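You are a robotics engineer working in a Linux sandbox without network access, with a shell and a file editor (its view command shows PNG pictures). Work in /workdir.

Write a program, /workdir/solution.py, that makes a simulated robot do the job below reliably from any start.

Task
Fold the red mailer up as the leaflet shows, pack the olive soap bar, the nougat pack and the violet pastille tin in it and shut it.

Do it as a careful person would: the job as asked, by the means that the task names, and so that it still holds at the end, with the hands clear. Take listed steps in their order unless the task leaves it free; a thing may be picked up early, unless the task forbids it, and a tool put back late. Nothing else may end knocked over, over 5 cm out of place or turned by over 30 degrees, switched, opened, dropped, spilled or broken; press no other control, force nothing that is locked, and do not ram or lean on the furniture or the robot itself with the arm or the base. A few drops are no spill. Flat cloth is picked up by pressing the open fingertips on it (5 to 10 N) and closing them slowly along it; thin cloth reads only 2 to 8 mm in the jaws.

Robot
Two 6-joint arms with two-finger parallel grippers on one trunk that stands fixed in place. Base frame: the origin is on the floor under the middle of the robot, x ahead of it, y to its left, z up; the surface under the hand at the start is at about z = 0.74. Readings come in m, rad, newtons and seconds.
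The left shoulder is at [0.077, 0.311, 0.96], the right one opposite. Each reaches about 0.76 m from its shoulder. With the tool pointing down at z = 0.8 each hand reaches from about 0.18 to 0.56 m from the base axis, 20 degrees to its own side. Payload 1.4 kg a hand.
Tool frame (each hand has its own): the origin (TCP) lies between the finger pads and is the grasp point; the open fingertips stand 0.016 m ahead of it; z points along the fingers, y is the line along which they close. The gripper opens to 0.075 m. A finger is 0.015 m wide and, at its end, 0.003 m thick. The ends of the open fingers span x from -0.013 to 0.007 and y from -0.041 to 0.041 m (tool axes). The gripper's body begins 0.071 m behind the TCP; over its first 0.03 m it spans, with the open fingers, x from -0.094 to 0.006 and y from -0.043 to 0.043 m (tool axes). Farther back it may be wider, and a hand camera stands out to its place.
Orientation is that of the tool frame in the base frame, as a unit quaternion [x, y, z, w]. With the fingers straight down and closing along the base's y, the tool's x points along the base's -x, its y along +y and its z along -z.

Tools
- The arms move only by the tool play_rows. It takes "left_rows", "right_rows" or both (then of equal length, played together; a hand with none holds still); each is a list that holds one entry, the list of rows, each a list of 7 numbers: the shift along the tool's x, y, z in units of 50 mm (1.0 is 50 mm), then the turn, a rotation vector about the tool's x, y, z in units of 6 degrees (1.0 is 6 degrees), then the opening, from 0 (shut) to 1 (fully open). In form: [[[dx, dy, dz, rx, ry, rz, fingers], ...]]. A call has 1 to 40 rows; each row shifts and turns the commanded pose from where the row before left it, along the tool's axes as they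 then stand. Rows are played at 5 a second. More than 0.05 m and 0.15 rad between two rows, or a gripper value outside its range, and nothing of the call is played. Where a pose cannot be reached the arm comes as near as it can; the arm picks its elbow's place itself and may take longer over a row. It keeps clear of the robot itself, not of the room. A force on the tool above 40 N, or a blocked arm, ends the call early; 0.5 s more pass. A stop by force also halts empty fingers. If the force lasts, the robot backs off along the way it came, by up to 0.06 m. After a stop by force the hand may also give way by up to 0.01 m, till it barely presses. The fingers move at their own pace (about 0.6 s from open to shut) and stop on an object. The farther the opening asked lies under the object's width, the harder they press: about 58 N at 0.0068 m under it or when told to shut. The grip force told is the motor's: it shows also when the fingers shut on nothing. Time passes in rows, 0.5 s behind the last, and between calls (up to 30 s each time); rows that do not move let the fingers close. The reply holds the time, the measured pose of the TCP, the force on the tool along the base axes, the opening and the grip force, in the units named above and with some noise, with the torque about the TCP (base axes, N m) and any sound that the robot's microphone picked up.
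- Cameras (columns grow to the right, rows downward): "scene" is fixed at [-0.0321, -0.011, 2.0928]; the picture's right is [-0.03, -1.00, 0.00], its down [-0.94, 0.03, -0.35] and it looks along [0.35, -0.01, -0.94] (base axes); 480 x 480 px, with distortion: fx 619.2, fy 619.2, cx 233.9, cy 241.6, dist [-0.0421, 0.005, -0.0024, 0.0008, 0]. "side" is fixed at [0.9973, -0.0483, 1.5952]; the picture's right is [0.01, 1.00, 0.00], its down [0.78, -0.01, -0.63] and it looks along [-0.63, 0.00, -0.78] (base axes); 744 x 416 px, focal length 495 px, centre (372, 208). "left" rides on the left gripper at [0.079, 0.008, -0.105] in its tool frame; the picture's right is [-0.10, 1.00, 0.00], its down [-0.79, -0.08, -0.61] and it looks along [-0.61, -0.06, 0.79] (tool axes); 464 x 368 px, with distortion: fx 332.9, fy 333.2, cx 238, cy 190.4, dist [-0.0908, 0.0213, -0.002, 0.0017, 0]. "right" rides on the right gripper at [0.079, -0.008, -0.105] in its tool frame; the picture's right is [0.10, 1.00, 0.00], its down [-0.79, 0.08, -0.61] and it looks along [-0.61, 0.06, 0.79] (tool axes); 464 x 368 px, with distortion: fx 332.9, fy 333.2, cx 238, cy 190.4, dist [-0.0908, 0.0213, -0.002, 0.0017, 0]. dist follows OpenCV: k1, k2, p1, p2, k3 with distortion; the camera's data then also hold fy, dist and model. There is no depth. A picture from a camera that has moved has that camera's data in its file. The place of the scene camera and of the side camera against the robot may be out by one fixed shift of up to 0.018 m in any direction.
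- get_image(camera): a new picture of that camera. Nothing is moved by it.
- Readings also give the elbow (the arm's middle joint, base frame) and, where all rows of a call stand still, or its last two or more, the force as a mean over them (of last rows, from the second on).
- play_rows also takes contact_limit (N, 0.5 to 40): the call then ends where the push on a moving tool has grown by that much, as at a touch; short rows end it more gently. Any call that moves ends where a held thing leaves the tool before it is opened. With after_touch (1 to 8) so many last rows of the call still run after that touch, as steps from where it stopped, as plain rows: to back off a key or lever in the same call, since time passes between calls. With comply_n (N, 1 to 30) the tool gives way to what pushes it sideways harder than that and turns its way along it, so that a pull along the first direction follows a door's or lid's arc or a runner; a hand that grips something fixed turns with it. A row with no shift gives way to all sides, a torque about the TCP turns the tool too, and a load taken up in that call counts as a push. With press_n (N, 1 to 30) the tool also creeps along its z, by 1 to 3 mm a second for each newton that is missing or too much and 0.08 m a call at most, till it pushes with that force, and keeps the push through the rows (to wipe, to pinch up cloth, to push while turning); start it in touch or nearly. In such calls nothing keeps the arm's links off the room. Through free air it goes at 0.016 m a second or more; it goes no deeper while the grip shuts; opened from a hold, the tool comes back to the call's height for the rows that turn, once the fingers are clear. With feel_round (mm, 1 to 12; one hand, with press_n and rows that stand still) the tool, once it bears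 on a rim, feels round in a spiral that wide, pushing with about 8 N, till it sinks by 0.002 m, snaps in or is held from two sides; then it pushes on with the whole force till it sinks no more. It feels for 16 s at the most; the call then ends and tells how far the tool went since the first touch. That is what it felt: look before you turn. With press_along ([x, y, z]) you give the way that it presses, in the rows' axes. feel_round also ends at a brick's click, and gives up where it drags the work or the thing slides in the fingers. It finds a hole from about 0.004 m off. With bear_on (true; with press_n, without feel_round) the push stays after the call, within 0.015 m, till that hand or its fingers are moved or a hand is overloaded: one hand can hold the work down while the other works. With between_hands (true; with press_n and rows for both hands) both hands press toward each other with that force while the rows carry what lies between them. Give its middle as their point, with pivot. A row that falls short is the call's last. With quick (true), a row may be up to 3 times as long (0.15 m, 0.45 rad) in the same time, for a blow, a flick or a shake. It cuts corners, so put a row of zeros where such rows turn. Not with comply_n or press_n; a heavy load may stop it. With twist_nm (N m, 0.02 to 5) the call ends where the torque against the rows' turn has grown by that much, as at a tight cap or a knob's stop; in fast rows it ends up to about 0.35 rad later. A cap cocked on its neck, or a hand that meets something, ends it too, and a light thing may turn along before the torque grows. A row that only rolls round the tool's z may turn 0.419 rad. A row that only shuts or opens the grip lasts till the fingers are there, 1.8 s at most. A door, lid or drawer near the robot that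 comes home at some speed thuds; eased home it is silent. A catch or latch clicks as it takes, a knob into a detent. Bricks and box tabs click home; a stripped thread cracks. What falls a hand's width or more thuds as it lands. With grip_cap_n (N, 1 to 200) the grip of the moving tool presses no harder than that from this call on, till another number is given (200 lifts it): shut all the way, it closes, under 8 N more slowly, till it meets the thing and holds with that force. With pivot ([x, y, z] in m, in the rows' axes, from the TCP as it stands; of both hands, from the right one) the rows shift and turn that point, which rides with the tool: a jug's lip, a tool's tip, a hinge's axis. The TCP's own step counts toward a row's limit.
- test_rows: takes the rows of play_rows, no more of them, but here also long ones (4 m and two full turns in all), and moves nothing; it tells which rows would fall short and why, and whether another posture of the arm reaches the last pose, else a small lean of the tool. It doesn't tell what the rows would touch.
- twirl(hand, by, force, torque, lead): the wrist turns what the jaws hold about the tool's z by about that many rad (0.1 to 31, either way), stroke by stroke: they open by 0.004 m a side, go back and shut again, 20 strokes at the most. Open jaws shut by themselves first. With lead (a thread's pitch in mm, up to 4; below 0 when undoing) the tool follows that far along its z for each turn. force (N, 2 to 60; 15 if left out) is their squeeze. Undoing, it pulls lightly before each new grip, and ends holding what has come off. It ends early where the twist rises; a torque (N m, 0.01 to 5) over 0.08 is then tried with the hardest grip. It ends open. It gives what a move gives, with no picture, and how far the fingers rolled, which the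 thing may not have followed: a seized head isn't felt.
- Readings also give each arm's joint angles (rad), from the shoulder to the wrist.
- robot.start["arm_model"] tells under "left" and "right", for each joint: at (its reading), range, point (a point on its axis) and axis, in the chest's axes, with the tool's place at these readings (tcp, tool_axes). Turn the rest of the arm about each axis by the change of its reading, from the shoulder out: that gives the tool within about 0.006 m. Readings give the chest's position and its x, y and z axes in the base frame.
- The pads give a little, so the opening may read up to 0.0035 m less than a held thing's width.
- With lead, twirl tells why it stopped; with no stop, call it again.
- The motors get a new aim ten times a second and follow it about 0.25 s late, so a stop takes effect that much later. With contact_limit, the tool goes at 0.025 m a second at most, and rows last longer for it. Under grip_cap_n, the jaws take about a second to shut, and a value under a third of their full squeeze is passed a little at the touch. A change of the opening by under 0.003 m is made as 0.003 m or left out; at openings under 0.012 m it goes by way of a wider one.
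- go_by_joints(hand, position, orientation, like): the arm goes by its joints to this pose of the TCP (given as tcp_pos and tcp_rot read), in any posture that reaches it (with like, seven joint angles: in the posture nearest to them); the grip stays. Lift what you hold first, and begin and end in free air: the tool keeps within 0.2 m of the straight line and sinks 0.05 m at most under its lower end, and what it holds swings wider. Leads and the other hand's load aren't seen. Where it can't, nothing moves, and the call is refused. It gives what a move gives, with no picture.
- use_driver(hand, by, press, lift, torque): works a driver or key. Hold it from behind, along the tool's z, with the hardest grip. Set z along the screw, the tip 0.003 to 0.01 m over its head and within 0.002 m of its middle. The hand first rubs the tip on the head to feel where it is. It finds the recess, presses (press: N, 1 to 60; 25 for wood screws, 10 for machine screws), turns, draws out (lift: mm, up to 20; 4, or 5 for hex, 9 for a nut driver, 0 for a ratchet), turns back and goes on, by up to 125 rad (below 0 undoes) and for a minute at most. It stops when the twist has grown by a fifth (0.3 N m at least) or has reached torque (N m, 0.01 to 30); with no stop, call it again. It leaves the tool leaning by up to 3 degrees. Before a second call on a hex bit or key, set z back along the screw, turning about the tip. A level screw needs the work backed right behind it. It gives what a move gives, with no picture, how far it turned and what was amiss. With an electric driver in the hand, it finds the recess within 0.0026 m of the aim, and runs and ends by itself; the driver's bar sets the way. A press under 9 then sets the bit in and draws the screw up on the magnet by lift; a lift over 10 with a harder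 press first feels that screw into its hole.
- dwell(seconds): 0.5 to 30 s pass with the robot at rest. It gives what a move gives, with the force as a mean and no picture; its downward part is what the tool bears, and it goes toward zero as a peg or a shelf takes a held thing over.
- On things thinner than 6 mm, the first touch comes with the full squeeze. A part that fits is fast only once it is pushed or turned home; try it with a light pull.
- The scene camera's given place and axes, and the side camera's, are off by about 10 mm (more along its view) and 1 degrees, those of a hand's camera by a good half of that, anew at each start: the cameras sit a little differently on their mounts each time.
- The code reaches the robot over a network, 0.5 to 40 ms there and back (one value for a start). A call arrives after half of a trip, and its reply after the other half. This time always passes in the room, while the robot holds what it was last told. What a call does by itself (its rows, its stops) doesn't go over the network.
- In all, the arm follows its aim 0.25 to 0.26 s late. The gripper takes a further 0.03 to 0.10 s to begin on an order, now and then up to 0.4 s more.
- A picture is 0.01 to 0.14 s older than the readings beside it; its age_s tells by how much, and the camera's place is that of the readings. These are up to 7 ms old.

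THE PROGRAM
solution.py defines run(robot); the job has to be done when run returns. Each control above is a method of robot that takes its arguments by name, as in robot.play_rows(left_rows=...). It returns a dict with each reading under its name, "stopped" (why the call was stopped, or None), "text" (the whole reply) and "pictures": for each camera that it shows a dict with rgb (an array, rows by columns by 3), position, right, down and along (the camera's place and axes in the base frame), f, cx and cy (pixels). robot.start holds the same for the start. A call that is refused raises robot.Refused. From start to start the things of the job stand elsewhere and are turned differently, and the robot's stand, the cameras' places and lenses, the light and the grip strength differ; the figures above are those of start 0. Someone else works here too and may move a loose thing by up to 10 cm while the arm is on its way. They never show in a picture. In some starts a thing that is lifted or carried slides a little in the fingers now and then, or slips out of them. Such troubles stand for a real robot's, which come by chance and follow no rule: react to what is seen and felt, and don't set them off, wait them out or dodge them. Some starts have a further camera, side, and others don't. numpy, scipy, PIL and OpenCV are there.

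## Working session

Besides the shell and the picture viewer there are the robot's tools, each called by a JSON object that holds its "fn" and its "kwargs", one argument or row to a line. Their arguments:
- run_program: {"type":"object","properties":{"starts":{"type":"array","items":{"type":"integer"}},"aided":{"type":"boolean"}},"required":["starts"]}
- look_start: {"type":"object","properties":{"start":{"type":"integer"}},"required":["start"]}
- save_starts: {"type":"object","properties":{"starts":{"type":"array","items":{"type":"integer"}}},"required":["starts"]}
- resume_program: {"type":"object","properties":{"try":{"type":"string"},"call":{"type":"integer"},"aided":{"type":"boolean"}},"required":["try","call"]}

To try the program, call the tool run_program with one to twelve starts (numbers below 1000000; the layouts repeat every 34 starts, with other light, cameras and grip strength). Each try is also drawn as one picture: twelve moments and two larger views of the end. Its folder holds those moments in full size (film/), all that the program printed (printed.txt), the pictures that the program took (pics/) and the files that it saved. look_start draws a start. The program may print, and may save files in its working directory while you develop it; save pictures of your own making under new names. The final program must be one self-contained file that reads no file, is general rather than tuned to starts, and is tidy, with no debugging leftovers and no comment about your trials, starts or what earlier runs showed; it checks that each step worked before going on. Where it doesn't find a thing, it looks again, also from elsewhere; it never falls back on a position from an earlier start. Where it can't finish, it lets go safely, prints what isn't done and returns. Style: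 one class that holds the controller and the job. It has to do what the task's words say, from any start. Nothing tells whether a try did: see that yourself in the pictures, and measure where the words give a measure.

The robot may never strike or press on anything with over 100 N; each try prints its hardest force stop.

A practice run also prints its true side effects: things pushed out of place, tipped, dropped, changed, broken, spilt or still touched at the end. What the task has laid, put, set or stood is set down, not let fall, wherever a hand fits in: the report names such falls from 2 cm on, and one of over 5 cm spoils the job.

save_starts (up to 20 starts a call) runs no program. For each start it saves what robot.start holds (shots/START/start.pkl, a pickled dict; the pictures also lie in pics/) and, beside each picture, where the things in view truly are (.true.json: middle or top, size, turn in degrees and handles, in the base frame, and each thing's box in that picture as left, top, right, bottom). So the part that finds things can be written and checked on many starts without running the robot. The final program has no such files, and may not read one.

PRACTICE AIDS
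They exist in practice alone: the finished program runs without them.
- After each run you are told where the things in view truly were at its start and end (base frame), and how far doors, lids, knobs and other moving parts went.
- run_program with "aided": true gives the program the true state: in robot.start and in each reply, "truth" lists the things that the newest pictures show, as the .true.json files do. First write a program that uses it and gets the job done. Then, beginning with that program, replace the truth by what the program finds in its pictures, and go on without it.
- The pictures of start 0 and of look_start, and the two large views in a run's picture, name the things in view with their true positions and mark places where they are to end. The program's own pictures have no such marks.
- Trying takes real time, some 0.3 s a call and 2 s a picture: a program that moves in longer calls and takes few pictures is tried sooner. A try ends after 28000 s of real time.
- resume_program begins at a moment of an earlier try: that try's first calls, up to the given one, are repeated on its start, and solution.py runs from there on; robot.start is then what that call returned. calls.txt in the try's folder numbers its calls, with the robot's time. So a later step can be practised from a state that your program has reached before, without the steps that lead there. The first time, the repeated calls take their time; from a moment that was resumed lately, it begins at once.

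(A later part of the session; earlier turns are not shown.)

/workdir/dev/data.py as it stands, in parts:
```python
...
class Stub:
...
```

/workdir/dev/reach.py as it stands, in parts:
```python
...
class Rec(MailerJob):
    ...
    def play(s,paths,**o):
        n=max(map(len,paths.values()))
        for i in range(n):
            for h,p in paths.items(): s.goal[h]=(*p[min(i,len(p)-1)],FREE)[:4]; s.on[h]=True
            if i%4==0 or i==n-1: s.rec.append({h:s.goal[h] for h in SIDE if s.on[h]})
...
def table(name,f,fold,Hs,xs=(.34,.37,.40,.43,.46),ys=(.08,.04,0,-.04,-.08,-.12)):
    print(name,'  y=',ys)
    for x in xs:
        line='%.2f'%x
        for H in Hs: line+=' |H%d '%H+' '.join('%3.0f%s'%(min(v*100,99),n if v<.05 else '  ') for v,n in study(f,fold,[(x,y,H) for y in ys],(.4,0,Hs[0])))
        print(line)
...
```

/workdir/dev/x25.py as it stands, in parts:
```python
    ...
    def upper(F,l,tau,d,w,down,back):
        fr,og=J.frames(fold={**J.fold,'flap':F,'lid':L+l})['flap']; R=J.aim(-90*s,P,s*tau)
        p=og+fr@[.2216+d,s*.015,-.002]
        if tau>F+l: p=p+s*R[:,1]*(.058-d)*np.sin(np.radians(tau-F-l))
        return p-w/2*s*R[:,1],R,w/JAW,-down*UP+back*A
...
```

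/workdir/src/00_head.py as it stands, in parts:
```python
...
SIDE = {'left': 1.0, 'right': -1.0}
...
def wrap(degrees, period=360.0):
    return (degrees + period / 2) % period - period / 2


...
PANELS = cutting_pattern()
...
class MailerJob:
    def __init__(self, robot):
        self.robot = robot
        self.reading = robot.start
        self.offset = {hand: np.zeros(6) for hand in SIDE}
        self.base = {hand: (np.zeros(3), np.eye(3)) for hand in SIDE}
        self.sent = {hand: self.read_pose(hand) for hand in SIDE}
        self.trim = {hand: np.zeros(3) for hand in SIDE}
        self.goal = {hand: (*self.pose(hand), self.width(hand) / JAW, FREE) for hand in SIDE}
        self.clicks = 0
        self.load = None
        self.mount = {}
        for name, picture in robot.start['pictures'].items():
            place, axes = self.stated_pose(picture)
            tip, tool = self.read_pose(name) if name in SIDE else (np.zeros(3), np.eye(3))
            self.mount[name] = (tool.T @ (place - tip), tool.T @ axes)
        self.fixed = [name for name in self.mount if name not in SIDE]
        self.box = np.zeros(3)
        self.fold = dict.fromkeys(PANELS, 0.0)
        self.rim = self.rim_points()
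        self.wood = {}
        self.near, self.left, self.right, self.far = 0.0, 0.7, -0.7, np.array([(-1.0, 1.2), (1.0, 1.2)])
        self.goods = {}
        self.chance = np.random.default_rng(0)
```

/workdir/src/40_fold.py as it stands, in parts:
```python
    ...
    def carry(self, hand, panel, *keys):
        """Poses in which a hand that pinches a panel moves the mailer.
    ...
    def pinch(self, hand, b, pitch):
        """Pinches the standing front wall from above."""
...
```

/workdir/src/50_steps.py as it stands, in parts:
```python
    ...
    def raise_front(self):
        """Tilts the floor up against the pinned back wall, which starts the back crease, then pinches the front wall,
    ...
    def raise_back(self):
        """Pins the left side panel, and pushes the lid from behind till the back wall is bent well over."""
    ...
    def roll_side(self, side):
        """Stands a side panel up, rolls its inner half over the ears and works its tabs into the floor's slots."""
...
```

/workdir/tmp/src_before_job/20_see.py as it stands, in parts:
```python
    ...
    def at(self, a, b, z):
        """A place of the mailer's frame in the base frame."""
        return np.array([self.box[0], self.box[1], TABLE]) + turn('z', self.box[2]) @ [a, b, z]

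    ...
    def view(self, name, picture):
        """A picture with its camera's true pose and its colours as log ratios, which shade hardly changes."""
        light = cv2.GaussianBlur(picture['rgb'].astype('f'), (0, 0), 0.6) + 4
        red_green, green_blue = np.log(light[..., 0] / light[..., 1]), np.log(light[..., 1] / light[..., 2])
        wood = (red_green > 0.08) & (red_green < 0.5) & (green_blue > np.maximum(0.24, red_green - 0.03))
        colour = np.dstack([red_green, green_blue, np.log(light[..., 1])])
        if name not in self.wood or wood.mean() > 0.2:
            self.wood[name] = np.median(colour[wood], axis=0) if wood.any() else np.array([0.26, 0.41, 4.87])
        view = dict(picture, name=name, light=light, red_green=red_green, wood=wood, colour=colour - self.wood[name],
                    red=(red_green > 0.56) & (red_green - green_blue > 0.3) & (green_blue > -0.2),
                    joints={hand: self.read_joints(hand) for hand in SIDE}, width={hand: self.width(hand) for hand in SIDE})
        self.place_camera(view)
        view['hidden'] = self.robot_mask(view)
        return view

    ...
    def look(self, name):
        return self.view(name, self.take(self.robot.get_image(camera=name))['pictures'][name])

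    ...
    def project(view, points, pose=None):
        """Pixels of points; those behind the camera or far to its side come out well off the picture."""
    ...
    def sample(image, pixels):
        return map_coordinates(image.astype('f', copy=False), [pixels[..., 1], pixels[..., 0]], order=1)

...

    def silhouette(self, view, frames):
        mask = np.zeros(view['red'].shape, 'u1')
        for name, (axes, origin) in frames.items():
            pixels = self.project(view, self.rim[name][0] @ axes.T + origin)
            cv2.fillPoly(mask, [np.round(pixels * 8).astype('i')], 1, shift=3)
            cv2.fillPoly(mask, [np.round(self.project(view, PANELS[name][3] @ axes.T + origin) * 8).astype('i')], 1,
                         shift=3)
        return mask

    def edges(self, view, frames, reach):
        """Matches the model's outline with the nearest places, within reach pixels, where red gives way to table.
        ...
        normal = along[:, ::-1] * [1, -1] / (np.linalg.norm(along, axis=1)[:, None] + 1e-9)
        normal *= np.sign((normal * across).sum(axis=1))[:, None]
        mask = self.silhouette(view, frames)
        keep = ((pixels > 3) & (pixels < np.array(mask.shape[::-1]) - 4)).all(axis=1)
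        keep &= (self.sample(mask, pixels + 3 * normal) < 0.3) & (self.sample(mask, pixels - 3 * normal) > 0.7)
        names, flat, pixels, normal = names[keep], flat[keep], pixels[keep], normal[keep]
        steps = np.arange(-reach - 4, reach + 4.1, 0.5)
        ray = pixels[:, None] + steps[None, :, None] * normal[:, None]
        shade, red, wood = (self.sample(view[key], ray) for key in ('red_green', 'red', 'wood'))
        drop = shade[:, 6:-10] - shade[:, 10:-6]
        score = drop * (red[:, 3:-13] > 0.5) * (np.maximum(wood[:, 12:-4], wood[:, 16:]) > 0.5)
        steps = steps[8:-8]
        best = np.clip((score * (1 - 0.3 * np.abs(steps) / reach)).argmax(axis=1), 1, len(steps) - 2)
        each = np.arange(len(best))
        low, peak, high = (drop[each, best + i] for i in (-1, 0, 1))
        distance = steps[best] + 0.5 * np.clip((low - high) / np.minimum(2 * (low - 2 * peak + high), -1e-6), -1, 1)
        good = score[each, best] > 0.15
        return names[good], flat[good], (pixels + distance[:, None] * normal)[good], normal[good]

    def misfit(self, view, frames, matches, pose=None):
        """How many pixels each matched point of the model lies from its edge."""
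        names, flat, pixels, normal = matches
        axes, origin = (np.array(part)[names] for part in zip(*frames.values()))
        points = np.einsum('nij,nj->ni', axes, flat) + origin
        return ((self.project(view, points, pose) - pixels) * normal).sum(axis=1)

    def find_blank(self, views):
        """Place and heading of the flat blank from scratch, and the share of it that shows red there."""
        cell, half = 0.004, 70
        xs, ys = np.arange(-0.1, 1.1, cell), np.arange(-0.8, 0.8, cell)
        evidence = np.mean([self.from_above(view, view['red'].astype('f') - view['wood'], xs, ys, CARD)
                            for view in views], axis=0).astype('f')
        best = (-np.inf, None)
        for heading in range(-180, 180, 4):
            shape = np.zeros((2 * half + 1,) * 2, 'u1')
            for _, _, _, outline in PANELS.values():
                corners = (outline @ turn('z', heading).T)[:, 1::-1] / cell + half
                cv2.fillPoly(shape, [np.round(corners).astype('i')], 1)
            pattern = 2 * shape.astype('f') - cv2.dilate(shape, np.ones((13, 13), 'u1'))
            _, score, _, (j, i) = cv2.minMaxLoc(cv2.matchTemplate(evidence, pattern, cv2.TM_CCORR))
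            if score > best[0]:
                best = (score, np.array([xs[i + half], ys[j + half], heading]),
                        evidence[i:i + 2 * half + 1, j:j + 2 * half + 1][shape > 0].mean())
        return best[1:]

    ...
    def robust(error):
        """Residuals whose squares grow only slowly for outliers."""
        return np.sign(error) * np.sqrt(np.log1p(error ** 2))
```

```bash
cd /workdir; cat dev/reach.py; cat dev/data.py; sed -n 1,200p dev/x23.py | head -80; cat dev/y1.py; python3 -c "
import pickle
L=pickle.load(open('tmp/layouts.pkl','rb'))
print(type(L))
import numpy as np
np.set_printoptions(precision=3,suppress=True,linewidth=200)
k=list(L)[0] if isinstance(L,dict) else 0
print({a:(b if not hasattr(b,'shape') or b.size<10 else b.shape) for a,b in L[k].items()} if isinstance(L[k],dict) else L[k])
"
```

```text
# records each step's poses once, then maps joint room / platform / arm clearance over box poses
exec(open('/workdir/dev/data.py').read())
class Rec(MailerJob):
    def __init__(s,box,fold):
        super().__init__(Stub(6)); s.box=np.array(box,float); s.fold.update(fold); s.rec=[]; s.latched={}
        s.goal={h:(np.array([.25,.44*SIDE[h],.97]),TOOL_DOWN,1.,FREE) for h in SIDE}; s.on={h:False for h in SIDE}
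    def pose(s,h): return s.goal[h][:2] if hasattr(s,'goal') else s.read_pose(h)
    def width(s,h): return max(s.goal[h][2]*JAW,.0025) if hasattr(s,'goal') else JAW
    def route(s,h,end): return []
    def park(s,*hs):
        for h in hs: s.on[h]=False
    def play(s,paths,**o):
        n=max(map(len,paths.values()))
        for i in range(n):
            for h,p in paths.items(): s.goal[h]=(*p[min(i,len(p)-1)],FREE)[:4]; s.on[h]=True
            if i%4==0 or i==n-1: s.rec.append({h:s.goal[h] for h in SIDE if s.on[h]})
    def wait(s,t): pass
    def settle(s,*a,**k): pass
    def track(s,*a,**k): pass
    def inspect(s,*a,**k): pass
    def station(s,n): return s.box.copy()
def study(f,fold,boxes,nominal):
    J=Rec(nominal,fold); f(J); out=[]; shell=np.vstack([J.finger_points(.5)[::13],J.body_points()[::2]])
    for b in boxes:
        Rz=turn('z',b[2]-nominal[2]); worst=(9,''); cache={}
        for r in J.rec:
            B={}
            for h,g in r.items():
                if id(g) not in cache:
                    tip=Rz@(g[0]-[*nominal[:2],0])+[*b[:2],0]; R=Rz@g[1]; q,room=J.motor_joints(h,tip,R); qc=q
                    if np.any(g[3]):
                        t0=J.forward(h,q)[0]; qc=q+((J.forward(h,q+1e-5*np.eye(6))[0]-t0)@(Rz@g[3]))/1e-5*(1/JOINT_STIFFNESS+JOINT_GIVE)
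                    lim=np.minimum(qc-JOINT_LOW,JOINT_HIGH-qc); room=min(room,lim.min()); worst=min(worst,(room,h[0]+(str(lim.argmin()+1) if lim.min()<=room+.03 else 'f')))
                    p,A,ch=J.forward(h,q); P=shell@A.T+p; d=lambda P:np.linalg.norm(np.maximum(np.abs(P-[0,0,.845])-[.16,.43,.027],0),axis=-1).min()
                    worst=min(worst,((min(d(P),d(ch[2:])-.05)-.008)*5,h[0]+'P')); cache[id(g)]=J.bulk(h,qc)
                B[h]=cache[id(g)]
            if len(B)==2: worst=min(worst,(((np.linalg.norm(B['left'][0][:,None]-B['right'][0],axis=-1)-B['left'][1][:,None]-B['right'][1]).min()-.005)*5,'AA'))
        out.append(worst)
    return out
def table(name,f,fold,Hs,xs=(.34,.37,.40,.43,.46),ys=(.08,.04,0,-.04,-.08,-.12)):
    print(name,'  y=',ys)
    for x in xs:
        line='%.2f'%x
        for H in Hs: line+=' |H%d '%H+' '.join('%3.0f%s'%(min(v*100,99),n if v<.05 else '  ') for v,n in study(f,fold,[(x,y,H) for y in ys],(.4,0,Hs[0])))
        print(line)
W={'front':86,'back':82}; E4={f'{s} {e} ear':85 for s in SIDE for e in ('front','back')}; S={f'{s} {e}':90 for s in SIDE for e in ('outer','top','inner')}; WG={'left wing':88,'right wing':88}
if __name__=='__main__':
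    table('back',lambda J:J.raise_back(),{'front':86,'back':42},(-20,-35,-50))
    table('left ears',lambda J:J.fold_ears('left'),W,(-12,0,12))
    table('left wall',lambda J:J.roll_side('left'),{**W,**E4,'back':89},(-12,0,12))
    table('right wall',lambda J:J.roll_side('right'),{**W,**E4,'back':75},(-12,0,12))
    table('left wing',lambda J:J.fold_wing('left'),{**W,**E4,**S,'back':90},(-12,0,12))
    table('flap',lambda J:(J.fold_flap('left'),J.shut_lid('left')),{**W,**E4,**S,**WG,'back':90},(-12,0,12))
# offline data: start pictures with cameras fitted on the true blank
import sys,pickle,json,os,glob,numpy as np,importlib.util
os.chdir('/workdir')
src=''.join(open(f).read() for f in sorted(glob.glob('src/*.py'))); exec(compile(src,'src','exec'))
class Stub:
    class Refused(Exception): pass
    def __init__(s,st): s.start=dict(pickle.load(open(f'shots/{st}/start.pkl','rb')),text='')
def truth(st):
    T={}
    for f in glob.glob(f'shots/{st}/pics/*.true.json'):
        t=json.load(open(f)); T.update({x['name']:x for x in (t if isinstance(t,list) else t['things'])})
    return T
def start(st):
    J=MailerJob(Stub(st)); T=truth(st); m=T['red mailer']; J.box=np.array([*m['centre'][:2],wrap(m['yaw']+90)])
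    V=[J.view(n,J.robot.start['pictures'][n]) for n in J.fixed]
    for v in V: J.fit_camera(v,(20,12,6,3,3),(.012,.015)); J.mount[v['name']]=(v['place'],v['axes'])
    return J,V,T
def press(J,h,b=None):
    s=SIDE[h]; R=J.aim(0,33,0); b=s*.09 if b is None else b
    J.travel(h,(J.at(0,b,.082),R,0.),-.02*UP); J.settle(h); J.move(h,(J.at(0,b,.069),),(None,None,None,-16*UP),step=.005); J.wait(.5); J.st('press',h)
    J.shift(h,.05*UP); see(J,'','side')
def flap_pose(J,h,F,P,L=0,op=0.,back=0.):
    s=SIDE[h]; fr,og=J.frames(fold={**J.fold,'flap':F,'lid':L})['flap']
    R=fr@turn('y',90)@J.lean(-90*s,P)
    return og+fr@[.2216+.012,s*.015,0]-back*R[:,2],R,op
def flap(J,h,P=36,top=78):
    s=SIDE[h]; A=turn('z',J.box[2])[:,0]; L=J.fold['lid']
    first=flap_pose(J,h,0,P,L,op=.5); J.travel(h,first,.07*first[1][:,2]); J.settle(h,.002); J.st('at',h); see(J,'','side')
    J.grip(h,0.); J.st('pinch',h); J.move(h,(None,None,None,-7*UP))
    K=[(0,0,7),(20,2.5,7),(45,1.5,6),(top,.5,4)]
    for i in range(3):
        J.play({h:[(*flap_pose(J,h,F,P,L),f*A-d*UP) for F,f,d in J.between(K[i:i+2],[5,1,2])]}); J.fold['flap']=K[i+1][0]; J.st('F%d'%K[i+1][0],h); see(J,'','side')
    def upper(F,tau,d,w,down):
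        fr,og=J.frames(fold={**J.fold,'flap':F,'lid':L+1})['flap']; R=J.aim(-90*s,P,s*tau)
        return og+fr@[.2216+d,s*.015,-.002]-w/2*s*R[:,1],R,w/JAW,-down*UP
    K=[(top,top,.012,.012,1),(top,top,.036,.014,2),(90,74,.038,.03,4),(110,68,.038,.036,4.5),(134,66,.038,.04,4)]; steps=[5,5,.008,.008,2]
    J.play({h:[upper(*K[0])]*2})
    for i in range(4):
        J.play({h:[upper(*k) for k in J.between(K[i:i+2],steps)]}); J.fold['flap']=K[i+1][0]; J.st('F%d'%K[i+1][0],h); see(J,'','side')
    J.wait(8); see(J,'','side'); J.fold['flap']=76
    J.play({h:[upper(*k) for k in J.between([K[-1],(100,66,.038,.04,0),(66,66,.04,.04,0),(66,66,.085,.04,0)],steps)]}); J.st('out',h); see(J,'flap','side')
def wing(J,h,roll=62,end=156):
    s=SIDE[h]; p=f'{h} wing'; a=.175; yaws=(0,0,16,38)
    K=[(-25,a,s*.128,s*yaws[0],0,-s*roll),(35,a,s*.13,s*yaws[1],0,-s*roll),(90,a,s*.124,s*yaws[2],0,-s*roll),(end,a,s*.124,s*yaws[3],0,-s*roll)]
    first=J.shove(p,K[0])[0]; out=J.aim(*K[0][3:])[:,2]
    J.travel(h,first,.05*out); J.settle(h,.002); J.st('at',h); n=J.crease(p,10)[0][:,2]
    path=J.shove(p,*K[:2]); J.play({h:[(*q,f*n) for q,f in zip(path,np.interp(np.arange(len(path)),[4,len(path)-1],[0,6]))]}); J.st('W35',h); see(J,'','side')
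    for f in (9,12):
        if (J.goal[h][0]-J.pose(h)[0])@n<0: break
        J.move(h,(None,None,None,f*n)); J.st('more',h); see(J,'','side')
    for i in (1,2):
        path=J.shove(p,*K[i:i+2]); J.play({h:[(*q,2*J.crease(p,w)[0][:,2]) for q,w in zip(path,np.linspace(K[i][0],K[i+1][0],len(path)))]}); J.fold[p]=K[i+1][0]; J.st('W%d'%K[i+1][0],h); see(J,'','side')
    J.wait(8)
    J.fold[p]=86; J.play({h:J.shove(p,K[3],(80,*K[2][1:]))}); J.shift(h,-.08*J.goal[h][1][:,2]); see(J,'wing','side')
def astride(J,h,L,e,gap,w,tau,fwd=0,down=0,shut=False,P=36):
    s=SIDE[h]; fr,og=J.frames(fold={**J.fold,'lid':L})['lid']; R=J.aim(-90*s,P,s*tau); Y=s*R[:,1]
    p=og+fr@[.2216-e,s*.012,-CARD/2-gap]-w/2*Y
    return p,R,0. if shut else w/JAW,fwd*fr[:,2]+down*fr@[-1,0,0]
PACK={'olive soap bar':(.046,0,.051,0,33,18,10),'violet pastille tin':(.05,-.019,-.025,0,20,0,10),'nougat pack':(.032,.032,-.021,90,18,22,6.5)}
def pack(J,h,name):
    s=SIDE[h]; w,a,b,yaw,pitch,roll,cap=PACK[name]; t=J.T[name]; c=np.array(t['centre']); c[2]=TABLE+.004+.01*np.sin(np.radians(pitch))
    yaws=[t['yaw']+90+180*k for k in range(-2,3)] if 'tin' not in name else [-20*s]
    py=max(yaws,key=lambda y:J.motor_joints(h,c,J.lean(y,pitch))[1]); R=J.lean(py,pitch); c=c+.003*R[:,0]*[1,1,0]; op=min(1,(w+.026)/JAW)
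    J.travel(h,(c+.025*UP,R,op),-.03*UP); J.settle(h); J.move(h,(c,),step=.01); J.grip(h,0.,grip_cap_n=cap); J.shift(h,.06*UP)
    T=turn('z',J.box[2])@(turn('y',-roll) if yaw else turn('x',roll*np.sign(b))); R=T@J.lean(-s*yaw,pitch); p=J.at(a,b,c[2]-TABLE+CARD+.002+w/2*abs(np.sin(np.radians(roll))))+.003*R[:,0]*[1,1,0]
    down=-T[:,2]*[.6,.6,0]-UP
    J.travel(h,(p-.085*down,R,0.),-.02*UP); J.settle(h); J.move(h,(p-.01*down,),step=.012); J.move(h,(p,None,None,-2*UP),step=.005); J.st('down',h); see(J,'','side')
    J.move(h,(None,None,(w+.007)/JAW,FREE),(None,)); J.move(h,(p-.1*down,),step=.012); J.grip(h,.5,grip_cap_n=200); J.park(h); sync(J); J.log(J.local(np.array(J.T[name]['centre'])),J.T[name]['yaw']-J.box[2],J.T[name]['tilt'])

def tuck(J,h,L,F,tau,d,down,fwd,P=36):
    s=SIDE[h]; fr=J.frames(fold={**J.fold,'lid':L,'flap':F}); R=J.aim(-90*s,P,s*tau); Y=s*R[:,1]
    p=fr['flap'][1]+fr['flap'][0]@[.2216+d,s*.012,-.002]; n=fr['lid'][0][:,2]; w=min(.056,((p-fr['lid'][1])@n+.002)/(-Y@n)+max(0,115-F)*.0006)
    return p+w/2*Y,R,w/JAW,-down*UP-fwd*turn('z',J.box[2])[:,0]
def shut(J,h):
    def go(tag,f,*keys,steps):
        J.play({h:[f(J,h,*k) for k in J.between(keys,steps)]}); J.fold['lid']=keys[-1][0]; J.st(tag,h); see(J,'','side')
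    L=J.fold['lid']; F0=J.fold['flap']
    K=[(L,F0,2,.04,0,0),(2,95,2,.04,4,0),(2,112,2,.039,4,0),(2,128,2,.038,3,0)]
    p=tuck(J,h,*K[0]); J.travel(h,(p[0]+.012*UP,*p[1:3]),-.01*UP); J.settle(h,.002); J.move(h,p,step=.008)
    for i in range(len(K)-1): J.fold['flap']=K[i+1][1]; go('F%d'%K[i+1][1],tuck,*K[i:i+2],steps=[4,5,5,.005,2,2])
    J.mark('astride')
    K=[K[-1],(4,128,2,.038,5,.5),(20,127,5,.038,4,1),(40,125,15,.037,3,1),(56,123,27,.035,2,.5),(66,121,33,.033,2,0)]
    for i in range(len(K)-1): go('L%d'%K[i+1][0],tuck,*K[i:i+2],steps=[4,5,5,.005,2,2])
    K=[(66,.034,0,.037,32,1.5,0),(70,.034,0,.045,14,2,0),(76,.034,0,.065,5,2.5,0),(90,.034,0,.07,0,6,0)]
    for i in range(3): go('L%d'%K[i+1][0],astride,*K[i:i+2],steps=[4,.008,.004,.008,5,2,3])
    J.wait(10); J.shift(h,.06*UP); see(J,'off','side'); J.wait(10); J.park(h); sync(J); J.ang('shut')
def experiment(J):
    J.max_stops=2; flap(J,'left'); sync(J); J.mark('F'); shut(J,'left')
def experiment(J):
    J.max_stops=3; t0=time.process_time()
    misfit,shots,tips=J.calibrate(); J.log('cal',misfit,len(shots),len(tips),'box',J.box,'cpu',time.process_time()-t0)
    J.park(*SIDE); see(J,'cal',*J.fixed); J.mark('cal')
<class 'dict'>
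{'near': np.float64(0.22800000000000015), 'left': np.float64(0.30000000000000093), 'right': np.float64(-0.3919999999999997), 'far': (174, 2), 'box': array([ 0.36 , -0.084, -1.   ]), 'goods': {'soap bar': array([  0.614,   0.182, -44.   ]), 'pastille tin': array([ 0.386,  0.202, 67.   ]), 'nougat pack': array([ 0.548, -0.297, 13.   ])}}
```

```bash
cd /workdir; python3 -c "
import pickle
L=pickle.load(open('tmp/layouts.pkl','rb'))
import numpy as np
np.set_printoptions(precision=2,suppress=True,linewidth=200)
for k,l in L.items():
    print(k,'n%.2f l%.2f r%.2f far%.2f'%(l['near'],l['left'],l['right'],l['far'][:,1].min()),'B(%.2f %.2f %d)'%tuple(l['box']),' '.join(n[0]+'(%.2f %.2f %d)'%tuple(g) for n,g in l['goods'].items()))
"; ls shots | head -50 | tr '\n' ' '; ls runs | tail -8
```

```text
0 n0.23 l0.30 r-0.39 far0.70 B(0.36 -0.08 -1) s(0.61 0.18 -44) p(0.39 0.20 67) n(0.55 -0.30 13)
1 n0.23 l0.41 r-0.29 far0.72 B(0.40 0.06 28) s(0.58 0.28 11) p(0.42 0.34 -11) n(0.29 -0.18 -59)
2 n0.18 l0.25 r-0.44 far0.59 B(0.31 -0.01 -18) s(0.62 0.10 -90) p(0.47 0.10 -66) n(0.49 -0.35 -46)
3 n0.28 l0.25 r-0.44 far0.79 B(0.46 -0.19 114) s(0.38 0.13 25) p(0.68 0.06 -2) n(0.56 -0.38 -31)
4 n0.28 l0.40 r-0.29 far0.78 B(0.47 0.09 -34) s(0.66 0.28 -72) p(0.44 0.30 25) n(0.53 -0.18 -29)
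5 n0.23 l0.41 r-0.29 far0.68 B(0.39 0.01 -18) s(0.28 0.23 -85) p(0.34 0.32 -12) n(0.61 -0.23 -3)
6 n0.23 l0.30 r-0.39 far0.74 B(0.42 -0.08 0) s(0.57 0.16 67) p(0.38 0.24 58) n(0.54 -0.34 26)
7 n0.23 l0.35 r-0.34 far0.72 B(0.36 0.04 -15) s(0.55 0.20 -4) p(0.53 0.29 81) n(0.38 -0.32 5)
8 n0.28 l0.35 r-0.34 far0.75 B(0.44 0.07 15) s(0.66 0.25 59) p(0.37 0.35 53) n(0.63 -0.18 -38)
9 n0.33 l0.40 r-0.29 far0.80 B(0.51 0.11 -114) s(0.64 0.30 -70) p(0.40 0.34 48) n(0.55 -0.20 56)
10 n0.18 l0.36 r-0.34 far0.67 B(0.33 0.04 4) s(0.47 0.30 -1) p(0.47 0.21 65) n(0.41 -0.27 -21)
11 n0.28 l0.30 r-0.39 far0.71 B(0.53 -0.09 163) s(0.45 0.24 -78) p(0.35 0.17 -82) n(0.36 -0.32 -26)
12 n0.23 l0.25 r-0.44 far0.72 B(0.46 -0.25 88) s(0.41 0.18 -61) p(0.33 0.04 -6) n(0.36 -0.42 -2)
13 n0.23 l0.36 r-0.34 far0.73 B(0.48 0.03 155) s(0.38 0.28 -54) p(0.28 0.28 51) n(0.47 -0.26 35)
14 n0.28 l0.25 r-0.44 far0.72 B(0.53 -0.18 166) s(0.44 0.08 65) p(0.54 0.17 -43) n(0.41 -0.39 -38)
15 n0.23 l0.30 r-0.39 far0.69 B(0.35 -0.05 29) s(0.28 0.23 -71) p(0.60 0.23 0) n(0.57 -0.16 -80)
16 n0.23 l0.35 r-0.34 far0.69 B(0.34 0.00 6) s(0.54 0.24 27) p(0.31 0.30 -78) n(0.36 -0.27 -15)
17 n0.28 l0.36 r-0.34 far0.76 B(0.45 0.00 -13) s(0.44 0.28 -4) p(0.35 0.24 -64) n(0.60 -0.26 89)
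18 n0.37 l0.41 r-0.29 far0.86 B(0.47 0.08 -5) s(0.74 0.26 36) p(0.61 0.30 21) n(0.69 -0.24 -36)
19 n0.18 l0.25 r-0.44 far0.68 B(0.39 -0.05 -9) s(0.52 0.15 -36) p(0.27 0.16 -17) n(0.56 -0.32 48)
20 n0.23 l0.35 r-0.34 far0.74 B(0.39 0.04 -13) s(0.55 0.23 2) p(0.28 0.29 -32) n(0.51 -0.25 11)
21 n0.18 l0.25 r-0.44 far0.63 B(0.34 -0.10 -12) s(0.35 0.17 -88) p(0.27 0.12 86) n(0.40 -0.38 87)
22 n0.28 l0.30 r-0.39 far0.76 B(0.45 -0.05 -9) s(0.61 0.21 47) p(0.42 0.24 30) n(0.41 -0.34 -12)
23 n0.28 l0.41 r-0.29 far0.74 B(0.41 0.07 -8) s(0.55 0.30 -66) p(0.34 0.27 -31) n(0.65 -0.18 -61)
24 n0.19 l0.25 r-0.44 far0.68 B(0.38 -0.06 -16) s(0.32 0.17 15) p(0.56 0.14 13) n(0.52 -0.35 34)
25 n0.23 l0.30 r-0.39 far0.71 B(0.39 -0.01 -20) s(0.46 0.23 0) p(0.29 0.20 -50) n(0.56 -0.27 -73)
26 n0.23 l0.25 r-0.44 far0.68 B(0.41 -0.06 -15) s(0.56 0.14 76) p(0.35 0.19 -1) n(0.58 -0.27 22)
27 n0.33 l0.30 r-0.39 far0.78 B(0.46 0.02 -6) s(0.69 0.18 82) p(0.60 0.21 0) n(0.68 -0.34 -18)
28 n0.33 l0.25 r-0.44 far0.80 B(0.48 -0.13 -22) s(0.68 0.07 12) p(0.42 0.17 25) n(0.52 -0.39 -3)
29 n0.18 l0.25 r-0.44 far0.66 B(0.37 0.03 -91) s(0.45 0.19 -9) p(0.25 0.23 31) n(0.36 -0.36 20)
30 n0.28 l0.25 r-0.44 far0.74 B(0.40 -0.08 -7) s(0.34 0.17 -35) p(0.60 0.13 -20) n(0.35 -0.39 48)
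31 n0.18 l0.35 r-0.34 far0.68 B(0.43 0.07 -40) s(0.46 0.29 33) p(0.27 0.23 -45) n(0.45 -0.25 -85)
32 n0.33 l0.20 r-0.49 far0.80 B(0.50 -0.05 -117) s(0.65 0.09 -15) p(0.39 0.14 -27) n(0.49 -0.43 7)
33 n0.23 l0.35 r-0.06 far0.71 B(0.49 -0.08 100) s(0.31 0.22 55) p(0.46 0.27 83) n(0.44 -0.26 -21)
0 1 10 11 12 13 14 15 16 17 18 19 2 20 21 22 23 24 25 26 27 28 29 3 30 31 32 33 4 5 6 7 8 9 061_start6
062_start6
063_start6
064_start6
065_start0
065_start10
065_start3
065_start9
```

View /workdir/start0/pics/000_side.png

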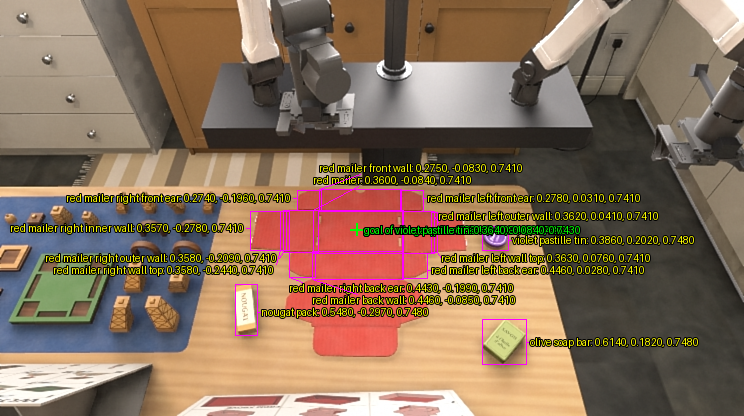

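View /workdir/start0/pics/000_scene.png

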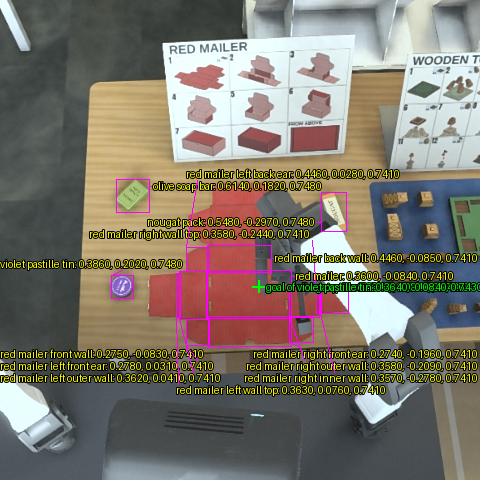

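```bash
cd /workdir; sed -i 's/^        self.load = None$/        self.load = None\n        self.latched = dict.fromkeys(SIDE, False)/' src/00_head.py
cat > tmp/r2.py <<'E'
__name__='x'
exec(open('/workdir/dev/reach.py').read())
class Stop(Exception): pass
def A(J):
    def st(n): raise Stop
    J.station=st
    try: J.raise_front()
    except Stop: pass
def B(J):
    J.fold.update(front=90,back=53); J.pinch('left',.03,38); J.rec=[]
    J.play({'left':J.carry('left','front',(*J.box,0,100,3),(*J.box,0,147,4))})
xs=(.34,.36,.38,.40,.42,.44); ys=(.12,.06,0,-.04,-.08,-.14)
table('A',A,{},(-62,-50,-75),xs,ys)
table('B',B,{},(-105,-95,-115),xs,ys)
table('right wall',lambda J:J.roll_side('right'),{**W,**E4,'back':75},(-8,-15),(.39,.41,.44))
E
python3 tmp/r2.py; for i in $(seq 0 33); do ls shots/$i/pics | grep -c 'side.png'; done | tr '\n' ' '
```

```text
A   y= (0.12, 0.06, 0, -0.04, -0.08, -0.14)
0.34 |H-62  -7l3  -4lP  -4lP  -4lP  -4lP  -4lP |H-50 -11l3  -9lP  -9lP  -9lP  -8lP -24lf |H-75  -2lP  -2lP  -2lP  -2lP  -2lP  -2lP
0.36 |H-62   0l3   1lP   1lP   1lP   1lP   0lP |H-50  -4l3  -4lP  -3lP  -3lP  -3lP -31lf |H-75   8     8     8     8     8     8  
0.38 |H-62   8    11    11    11    11     2lf |H-50   3l3   4lP   4lP   4lP   5lP -39lf |H-75  18    18    18    18    18    18  
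0.40 |H-62  16    21    21    21    19   -25lf |H-50  10    13    13    13    13   -47lf |H-75  28    28    28    26    23    20  
0.42 |H-62  24    27    23    21    19   -34lf |H-50  17    21    16    12     9   -55lf |H-75  38    34    30    26    23   -12lf
0.44 |H-62  32    27    23    21    19   -44lf |H-50   4rf  21    13     8     4AA -65lf |H-75  38    35    29    26    22   -36lf
B   y= (0.12, 0.06, 0, -0.04, -0.08, -0.14)
0.34 |H-105 -94l6 -84l6 -122lf -154lf -186lf -237lf |H-95 -83l6 -83lf -126lf -157lf -188lf -237lf |H-115 -104l6 -95l6 -114lf -147lf -181lf -232lf
0.36 |H-105 -95l6 -90lf -134lf -165lf -198lf -247lf |H-95 -84l6 -97lf -139lf -169lf -200lf -248lf |H-115 -106l6 -97l6 -125lf -158lf -191lf -242lf
0.38 |H-105 -96l6 -104lf -147lf -178lf -209lf -258lf |H-95 -85l6 -112lf -153lf -182lf -213lf -260lf |H-115 -107l6 -98l6 -138lf -169lf -202lf -252lf
0.40 |H-105 -98l6 -118lf -160lf -190lf -221lf -269lf |H-95 -89lf -126lf -167lf -196lf -225lf -272lf |H-115 -108l6 -105lf -150lf -181lf -213lf -263lf
0.42 |H-105 -99l6 -132lf -174lf -203lf -234lf -281lf |H-95 -106lf -142lf -181lf -209lf -238lf -284lf |H-115 -107l6 -119lf -163lf -193lf -225lf -274lf
0.44 |H-105 -110lf -147lf -188lf -217lf -246lf -293lf |H-95 -122lf -157lf -196lf -223lf -252lf -297lf |H-115 -106l6 -133lf -176lf -206lf -237lf -285lf
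right wall   y= (0.08, 0.04, 0, -0.04, -0.08, -0.12)
0.39 |H-8  -5AA  -5AA  -6AA  -6AA -18r4 -51r4 |H-15  -5AA  -5AA  -6AA  -6AA  -6AA  -7r4
0.41 |H-8  -5AA  -5AA  -6AA  -7r4 -43r4 -52r4 |H-15  -5AA  -5AA  -6AA  -6AA  -6AA -15r4
0.44 |H-8  -5AA  -5AA -23rf -36rf -50rf -65rf |H-15  -5AA  -5AA  -5AA  -6AA  -6AA -41r4
1 1 1 1 1 1 1 1 1 1 1 1 1 1 1 1 1 1 1 1 1 1 1 1 1 1 1 1 1 1 1 1 1 1 
```

```bash
cd /workdir; cat > tmp/r2.py <<'E'
__name__='x'
exec(open('/workdir/dev/reach.py').read())
def B(J):
    here=J.box.copy()
    def st(n): J.rec=[]; return here
    J.station=st; J.box=here
    class Stop(Exception): pass
    n=[0]
    def wait(t):
        n[0]+=1
        if n[0]==2: J.rec=J.rec[-6:]; raise Stop
    J.wait=wait
    try: J.raise_front()
    except Stop: pass
xs=(.34,.36,.38,.40,.42,.44); ys=(.12,.06,0,-.04,-.08,-.14)
table('B',B,{},(-105,-95,-85),xs,ys)
table('back',lambda J:J.raise_back(),{'front':86,'back':42},(-25,-35,-45),(.36,.39,.41,.44))
E
python3 tmp/r2.py
```

```text
B   y= (0.12, 0.06, 0, -0.04, -0.08, -0.14)
0.34 |H-105  12    12    12    12   -37lf -98lf |H-95  11    11    11   -34lf -73lf -132lf |H-85   9     9   -38lf -64lf -101lf -158lf
0.36 |H-105  22    22    21    21   -41lf -101lf |H-95  21    21    14   -39lf -79lf -137lf |H-85  19    17   -35lf -71lf -108lf -165lf
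0.38 |H-105  31    31    31    30   -44lf -105lf |H-95  31    31    16   -45lf -84lf -142lf |H-85  29    18   -41lf -78lf -115lf -171lf
0.40 |H-105  41    41    41    23   -48lf -109lf |H-95  41    41    15   -51lf -90lf -148lf |H-85  39    17   -49lf -86lf -123lf -179lf
0.42 |H-105  45    42    41    13   -53lf -113lf |H-95  41    41    -5lf -57lf -96lf -154lf |H-85  42    16   -58lf -94lf -131lf -186lf
0.44 |H-105  46    43    41    -5lf -58lf -118lf |H-95  41    41   -26lf -64lf -103lf -160lf |H-85  42    13   -67lf -103lf -139lf -194lf
back   y= (0.08, 0.04, 0, -0.04, -0.08, -0.12)
0.36 |H-25  22    22    22    22    22    22   |H-35  16    16    15    15    15    15   |H-45  12    12    12    11    11    11  
0.39 |H-25  37    37    37    37    37    19   |H-35  30    30    29    29    29    29   |H-45  25    25    25    25    25   -23lf
0.41 |H-25  46    46    46    45    39    11   |H-35  39    39    39    39    39    25   |H-45  35    34    34    26   -22lf -40lf
0.44 |H-25  51    48    46    45    27   -26rf |H-35  54    53    48    34     6   -32lf |H-45  27    15   -21lf -33lf -48lf -65lf
```

```bash
cd /workdir; du -sh runs; df -h . | tail -1; python3 - <<'E'
import pickle,glob,collections
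for r in sorted(glob.glob('runs/0[3-6]*/views.pkl')):
    V=pickle.load(open(r,'rb')); print(r[5:16],dict(collections.Counter(v['name'][:2] for v in V)),end='; ')
v=V[-1]; print(v.keys(),v['pic'].keys()); print(v['T']['red mailer']); print(v['T']['lid'])
s=pickle.load(open('runs/064_start6/states.pkl','rb')); print({k:list(x['d']) for k,x in s.items()})
E
```

```text
1.4G	runs
/dev/vda        252G  3.1G   79G   4% /
030_start6/ {'sc': 3}; 031_start6/ {'sc': 14, 'si': 20}; 032_start6/ {'sc': 4, 'si': 4}; 033_start6/ {'sc': 9, 'si': 5}; 034_start6/ {'sc': 17}; 035_start6/ {'sc': 21}; 036_start6/ {'sc': 9, 'si': 5}; 037_start6/ {'sc': 6, 'si': 2}; 038_start6/ {}; 039_start6/ {'sc': 7, 'si': 5}; 040_start6/ {'si': 14, 'sc': 4}; 041_start6/ {'si': 14, 'sc': 14}; 042_start6/ {'si': 11, 'sc': 5}; 043_start6/ {'si': 9, 'sc': 2}; 044_start6/ {'si': 8, 'sc': 2}; 045_start6/ {'si': 1, 'sc': 1}; 046_start6/ {'si': 28, 'sc': 3}; 047_start6/ {'si': 16, 'sc': 5}; 048_start6/ {'si': 11, 'sc': 1}; 049_start6/ {'si': 16, 'sc': 2}; 050_start6/ {'si': 19, 'sc': 6}; 051_start6/ {'si': 14, 'sc': 3}; 052_start6/ {'si': 12, 'sc': 3}; 053_start6/ {'si': 19, 'sc': 5}; 054_start6/ {'si': 22, 'sc': 6}; 055_start6/ {'si': 14, 'sc': 2}; 056_start6/ {'si': 15, 'sc': 2}; 057_start6/ {'si': 29, 'sc': 2}; 058_start6/ {'si': 35, 'sc': 9}; 059_start6/ {'si': 4}; 060_start6/ {'si': 11, 'sc': 1}; 061_start6/ {'si': 14, 'sc': 1}; 062_start6/ {'si': 24, 'sc': 2}; 063_start6/ {'si': 26, 'sc': 2}; 064_start6/ {'si': 14, 'sc': 1}; 065_start0/ {'sc': 2, 'si': 2, 'le': 6, 'ri': 6}; 065_start10 {'sc': 2, 'si': 2, 'le': 6, 'ri': 6}; 065_start3/ {'sc': 2, 'si': 2, 'le': 6, 'ri': 6}; 065_start9/ {'sc': 2, 'si': 2, 'le': 6, 'ri': 6}; dict_keys(['n', 'name', 'pic', 'box', 'fold', 'T', 'fresh', 'poses']) dict_keys(['position',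 'right', 'down', 'along', 'f', 'cx', 'cy', 'age_s', 'rgb', 'name', 'joints', 'place', 'axes'])
{'name': 'red mailer', 'centre': [0.51, 0.11, 0.741], 'size': [0.186, 0.108, 0.003], 'yaw': 156.0, 'tilt': 0, 'foot_top_z': [0.74, 0.743]}
{'name': 'red mailer lid', 'centre': [0.441, -0.045, 0.741], 'moves': 'turns', 'axis': [-0.91, 0.41, 0.0], 'pivot': [0.462, 0.003, 0.741], 'now': -0.0, 'shut_open': [90.0, 0.0]}
{'astride': ['T', 'fresh', 'offset', 'base', 'sent', 'trim', 'goal', 'sounds', 'mount', 'fixed', 'box', 'fold', 'clutter', 'chance', 'edge', 'shown', 'max_stops', '_un'], 'in': ['T', 'fresh', 'offset', 'base', 'sent', 'trim', 'goal', 'sounds', 'mount', 'fixed', 'box', 'fold', 'clutter', 'chance', 'edge', 'shown', 'max_stops', '_un'], 'down': ['T', 'fresh', 'offset', 'base', 'sent', 'trim', 'goal', 'sounds', 'mount', 'fixed', 'box', 'fold', 'clutter', 'chance', 'edge', 'shown', 'max_stops', '_un']}
```

```bash
cd /workdir; python3 - <<'E'
import re
s=open('src/20_see.py').read()
s=s.replace("light=light, red_green=red_green, wood=wood, colour","light=light, red_green=red_green, ground=wood, colour")
s=s.replace("shade, red, wood = (self.sample(view[key], ray) for key in ('red_green', 'red', 'wood'))","shade, red, ground = (self.sample(view[key], ray) for key in ('red_green', 'red', 'ground'))")
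s=s.replace("np.maximum(wood[:, 12:-4], wood[:, 16:])","np.maximum(ground[:, 12:-4], ground[:, 16:])")
s=s.replace("view['red'].astype('f') - view['wood']","view['red'].astype('f') - view['ground']")
s=s.replace('''    def silhouette(self, view, frames):
        mask = np.zeros(view['red'].shape, 'u1')
        for name, (axes, origin) in frames.items():
            pixels = self.project(view, self.rim[name][0] @ axes.T + origin)
            cv2.fillPoly(mask, [np.round(pixels * 8).astype('i')], 1, shift=3)
            cv2.fillPoly(mask, [np.round(self.project(view, PANELS[name][3] @ axes.T + origin) * 8).astype('i')], 1,
                         shift=3)
        return mask
''','''    def silhouette(self, view, frames):
        """Where the mailer shows in a view, with its panels placed as in frames."""
        outlines = [PANELS[name][3] @ axes.T + origin for name, (axes, origin) in frames.items()]
        pixels = np.round(self.project(view, np.vstack(outlines)) * 8).astype('i')
        mask = np.zeros(view['red'].shape, 'u1')
        for polygon in np.split(pixels, np.cumsum([len(outline) for outline in outlines])[:-1]):
            cv2.fillPoly(mask, [polygon], 1, shift=3)
        return mask
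''')
open('src/20_see.py','w').write(s)
open('src/22_track.py','w').write('''
    # ------------------------------------------------------------------ following the mailer

    def overlap(self, views, box, fold):
        """The area (m^2, all views together) that is red inside the model's silhouette, less the area that isn't."""
        frames = self.frames(box, fold)
        return sum(float(cv2.sumElems(view['evidence'] * self.silhouette(view, frames))[0]) for view in views)

    def scan_creases(self, views, panels, expected):
        """Tries each of these creases at all angles; where the views can't tell, it stays as expected."""
        for panel in panels:
            angles = np.r_[expected[panel], self.fold[panel], np.arange(-10, 150, 5.0)]
            scores = [self.overlap(views, self.box, {**self.fold, panel: angle})
                      - 1.2e-4 * min(abs(angle - expected[panel]) / 30, 1) for angle in angles]
            self.fold[panel] = angles[np.argmax(scores)]

    def scan_table(self, views):
        """Looks for the mailer, folded as it is thought to be, all round where it is thought to be."""
        view, half = views[0], 70
        centre = self.project(view, self.at(0, 0, 0.03))
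        per_metre = np.array([self.project(view, self.at(0, 0, 0.03) + step) - centre for step in np.eye(3)[:2] / 100]) * 100
        padded = cv2.copyMakeBorder(view['evidence'], half, half, half, half, cv2.BORDER_CONSTANT, value=0)
        boxes = [self.box]
        for heading in self.box[2] + np.arange(-48, 49, 6):
            shape = self.silhouette(view, self.frames([*self.box[:2], heading])).astype('f')
            pixel = cv2.minMaxLoc(cv2.matchTemplate(padded, shape, cv2.TM_CCORR))[3]
            boxes.append(np.r_[self.box[:2] + np.linalg.solve(per_metre.T, np.array(pixel) - half), heading])
        self.box = max(boxes, key=lambda box: self.overlap(views, box, self.fold) + 3e-4 * (box is boxes[0]))

    def fit_edges(self, views, doubtful):
        """Fits the mailer's pose and all its creases to the edges of the red, each as freely as it is in doubt."""
        panels = list(PANELS)[1:]
        start = np.r_[self.box, [self.fold[panel] for panel in panels]]
        slack = np.r_[0.006, 0.006, 3, [8 if panel in doubtful else 3 if abs(self.fold[panel]) > 15 else 1 for panel in panels]]

        def frames(state):
            return self.frames(state[:3], {**self.fold, **dict(zip(panels, state[3:]))})

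        def errors(state):
            placed = frames(state)
            return np.concatenate([self.robust(self.misfit(view, placed, found) / noise) / 2
                                   for view, found, noise in matches] + [(state - start) / slack])

        state = start
        for reach in (7, 4, 2.5):
            matches = [(view, self.edges(view, frames(state), reach * view['zoom']), reach * view['zoom'] / 4)
                       for view in views]
            state = least_squares(errors, state, x_scale=slack, max_nfev=8).x
        self.box = state[:3]
        self.fold.update(zip(panels, state[3:]))

    def fit_mailer(self, views, doubtful):
        """Fits the model to the views; gives the share of its silhouette that the views speak against."""
        for view in views:
            pixel = np.linalg.norm(self.at(0, 0, 0.03) - view['place']) / view['f']
            view['evidence'] = (np.where(view['red'], 1, -0.5 - 0.5 * view['ground']) * ~view['hidden'] * pixel ** 2).astype('f')
            view['ground'], view['zoom'] = ~(view['red'] | view['hidden']), max(1, 0.0015 / pixel)
        expected = dict(self.fold)
        for _ in range(2):
            self.scan_table(views)
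            self.scan_creases(views, doubtful, expected)
        self.fit_edges(views, doubtful)
        shape = self.silhouette(views[0], self.frames()) > 0
        near = cv2.dilate(shape.astype('u1'), np.ones((21, 21), 'u1')) > 0
        return ((shape != views[0]['red']) & near & ~views[0]['hidden']).sum() / shape.sum()

    def track(self, *doubtful, hand=None):
        """Looks where the mailer is and how it is folded; the creases named may be far from what was expected."""
        self.fit_mailer([self.look(name) for name in self.fixed + [hand] * bool(hand)], doubtful)
''')
E
cat > tmp/tr.py <<'E'
exec(open('/workdir/dev/data.py').read())
import time
SHORT={n:(''.join(w[0] for w in n.split()).upper() if ' ' in n else n) for n in PANELS}
def load(run,stt):
    J=MailerJob(Stub(6)); J.__dict__.update({k:stt[k] for k in ('offset','base','mount')}); return J
stt=pickle.load(open('runs/064_start6/states.pkl','rb'))['in']['d']
def mk(J,v):
    J.reading={**{f'{h}_joint angles':np.insert(v['poses'][h][0],2,0) for h in SIDE},**{f'{h}_grip_width':v['poses'][h][2] for h in SIDE}}
    return J.view(v['name'],{k:x for k,x in v['pic'].items() if k not in('name','joints','place','axes')})
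rng=np.random.default_rng(1)
if __name__=='__main__':
  for run in sys.argv[2:]:
    V=pickle.load(open(f'runs/{run}_start6/views.pkl','rb'))
    for a,b in zip(V,V[1:]):
        if not(a['name']=='side' and b['name']=='scene' and b['n']==a['n']+1): continue
        J=load(run,stt); T=b['T']; m=T['red mailer']
        if m['tilt']>2: continue
        tb=np.array([*m['centre'][:2],wrap(m['yaw']+90)]); tf={k:(T[k]['now'] if k in T and k!='floor' else 0.) for k in PANELS}; fresh=a['fresh']|b['fresh']
        J.box=tb+rng.normal(size=3)*[.015,.015,6]; J.fold={k:x+(rng.normal()*4 if abs(x)>15 else 0) for k,x in tf.items()}
        d=[k for k in ('front','back','lid','flap','left outer','right outer') if rng.random()<.3]
        for k in d: J.fold[k]+=rng.normal()*25
        views=[mk(J,b)]+([mk(J,a)] if sys.argv[1]=='2' else []); t=time.time(); bad=J.fit_mailer(views,d)
        e=J.box-tb; print(run,b['n'],'err %.1f %.1f %.1f bad %.2f t%.1f'%(e[0]*1e3,e[1]*1e3,wrap(e[2]),bad,time.time()-t),' '.join('%s%s %.0f/%.0f'%(SHORT[k],'*'*(k in d),J.fold[k],tf[k]) for k in PANELS if k in fresh and abs(J.fold[k]-tf[k])>(3 if k in d else 7)))
E
python3 tmp/tr.py 1 039 040 044 046 047 054 058 063 064
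```

```text
040 99 err -0.1 -0.3 -0.1 bad 0.05 t0.6 
040 115 err -0.9 0.0 -0.2 bad 0.06 t0.6 
040 141 err -3.1 -1.0 -1.2 bad 0.04 t0.6 
040 165 err -0.6 -0.2 -0.2 bad 0.09 t0.6 
044 99 err -0.5 0.0 -0.1 bad 0.04 t0.7 
044 116 err -1.5 0.3 -0.3 bad 0.07 t0.6 
046 118 err -1.3 0.1 -0.3 bad 0.07 t0.6 
046 159 err -3.6 0.3 -0.5 bad 0.04 t0.7 
046 196 err -2.6 0.3 -0.0 bad 0.05 t0.6 
047 198 err -2.8 0.3 0.1 bad 0.05 t0.6 
047 218 err -3.1 1.0 -0.1 bad 0.04 t0.5 
047 255 err -1.0 -1.8 -1.2 bad 0.08 t0.6 lid* -11/1
047 259 err -1.2 0.7 -0.9 bad 0.05 t0.5 RBE 72/83 RT 45/52
047 264 err -0.5 -0.4 -0.8 bad 0.08 t0.6 
054 411 err -1.0 -0.4 -1.0 bad 0.31 t0.7 
054 422 err -1.7 -0.7 -0.1 bad 0.32 t0.5 
054 428 err -0.8 -0.2 -0.9 bad 0.27 t0.6 front* 128/90 back* 85/88 lid* 23/-1 LT 63/70
054 448 err -1.2 -1.3 -0.2 bad 0.17 t0.6 
054 470 err -1.6 -0.5 -0.0 bad 0.19 t0.6 
054 489 err -1.3 0.5 -1.0 bad 0.07 t0.5 
058 382 err -1.9 -0.3 -0.8 bad 0.09 t0.6 
058 399 err -2.0 -0.8 -0.7 bad 0.18 t0.6 
058 420 err -54.7 -0.8 3.8 bad 0.46 t0.6 
058 439 err -1.7 -0.3 -0.7 bad 0.19 t0.6 
058 445 err -0.9 0.4 -0.3 bad 0.15 t0.6 
058 462 err -0.7 -0.9 -0.3 bad 0.19 t0.5 
058 483 err -1.3 0.4 -0.4 bad 0.19 t0.6 
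058 501 err -1.7 -0.2 -0.8 bad 0.07 t0.7 back* 93/89 lid* -7/1 flap* 50/42
058 530 err -0.6 0.4 -0.8 bad 0.07 t0.7 
063 515 err -21.6 1.0 -0.5 bad 0.26 t0.6 front 77/90 lid* -34/0 flap* 105/79
063 549 err -1.9 -0.2 -0.4 bad 0.07 t0.7 
064 549 err -1.8 -0.1 -0.3 bad 0.13 t0.7 
```

```bash
cd /workdir; cat > tmp/tr2.py <<'E'
import sys; __name__='x'
exec(open('/workdir/tmp/tr.py').read())
out=[]
for run,n in (('058',420),('063',515),('054',428),('047',255),('046',159),('064',549)):
    V=pickle.load(open(f'runs/{run}_start6/views.pkl','rb')); b=[v for v in V if v['n']==n][0]
    J=load(run,stt); T=b['T']; m=T['red mailer']; J.box=np.array([*m['centre'][:2],wrap(m['yaw']+90)]); J.fold={k:(T[k]['now'] if k in T and k!='floor' else 0.) for k in PANELS}
    v=mk(J,b); c=J.project(v,J.at(.03,0,0)).astype(int); im=cv2.resize(v['rgb'],None,fx=3,fy=3,interpolation=cv2.INTER_CUBIC); hid=cv2.resize(v['hidden'].astype('u1'),None,fx=3,fy=3,interpolation=0)
    im[hid>0]=im[hid>0]*.7+[0,0,70]
    for k,(ax,o) in J.frames().items(): cv2.polylines(im,[np.round((J.project(v,PANELS[k][3]@ax.T+o)+.5)*3-.5).astype('i')],True,(0,255,255),1)
    out.append(im[3*(c[1]-70):3*(c[1]+50),3*(c[0]-70):3*(c[0]+70)])
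cv2.imwrite('tmp/m.png',np.vstack([np.hstack(out[:3]),np.hstack(out[3:])])[...,::-1])
E
python3 tmp/tr2.py
```

```text
(no output)
```

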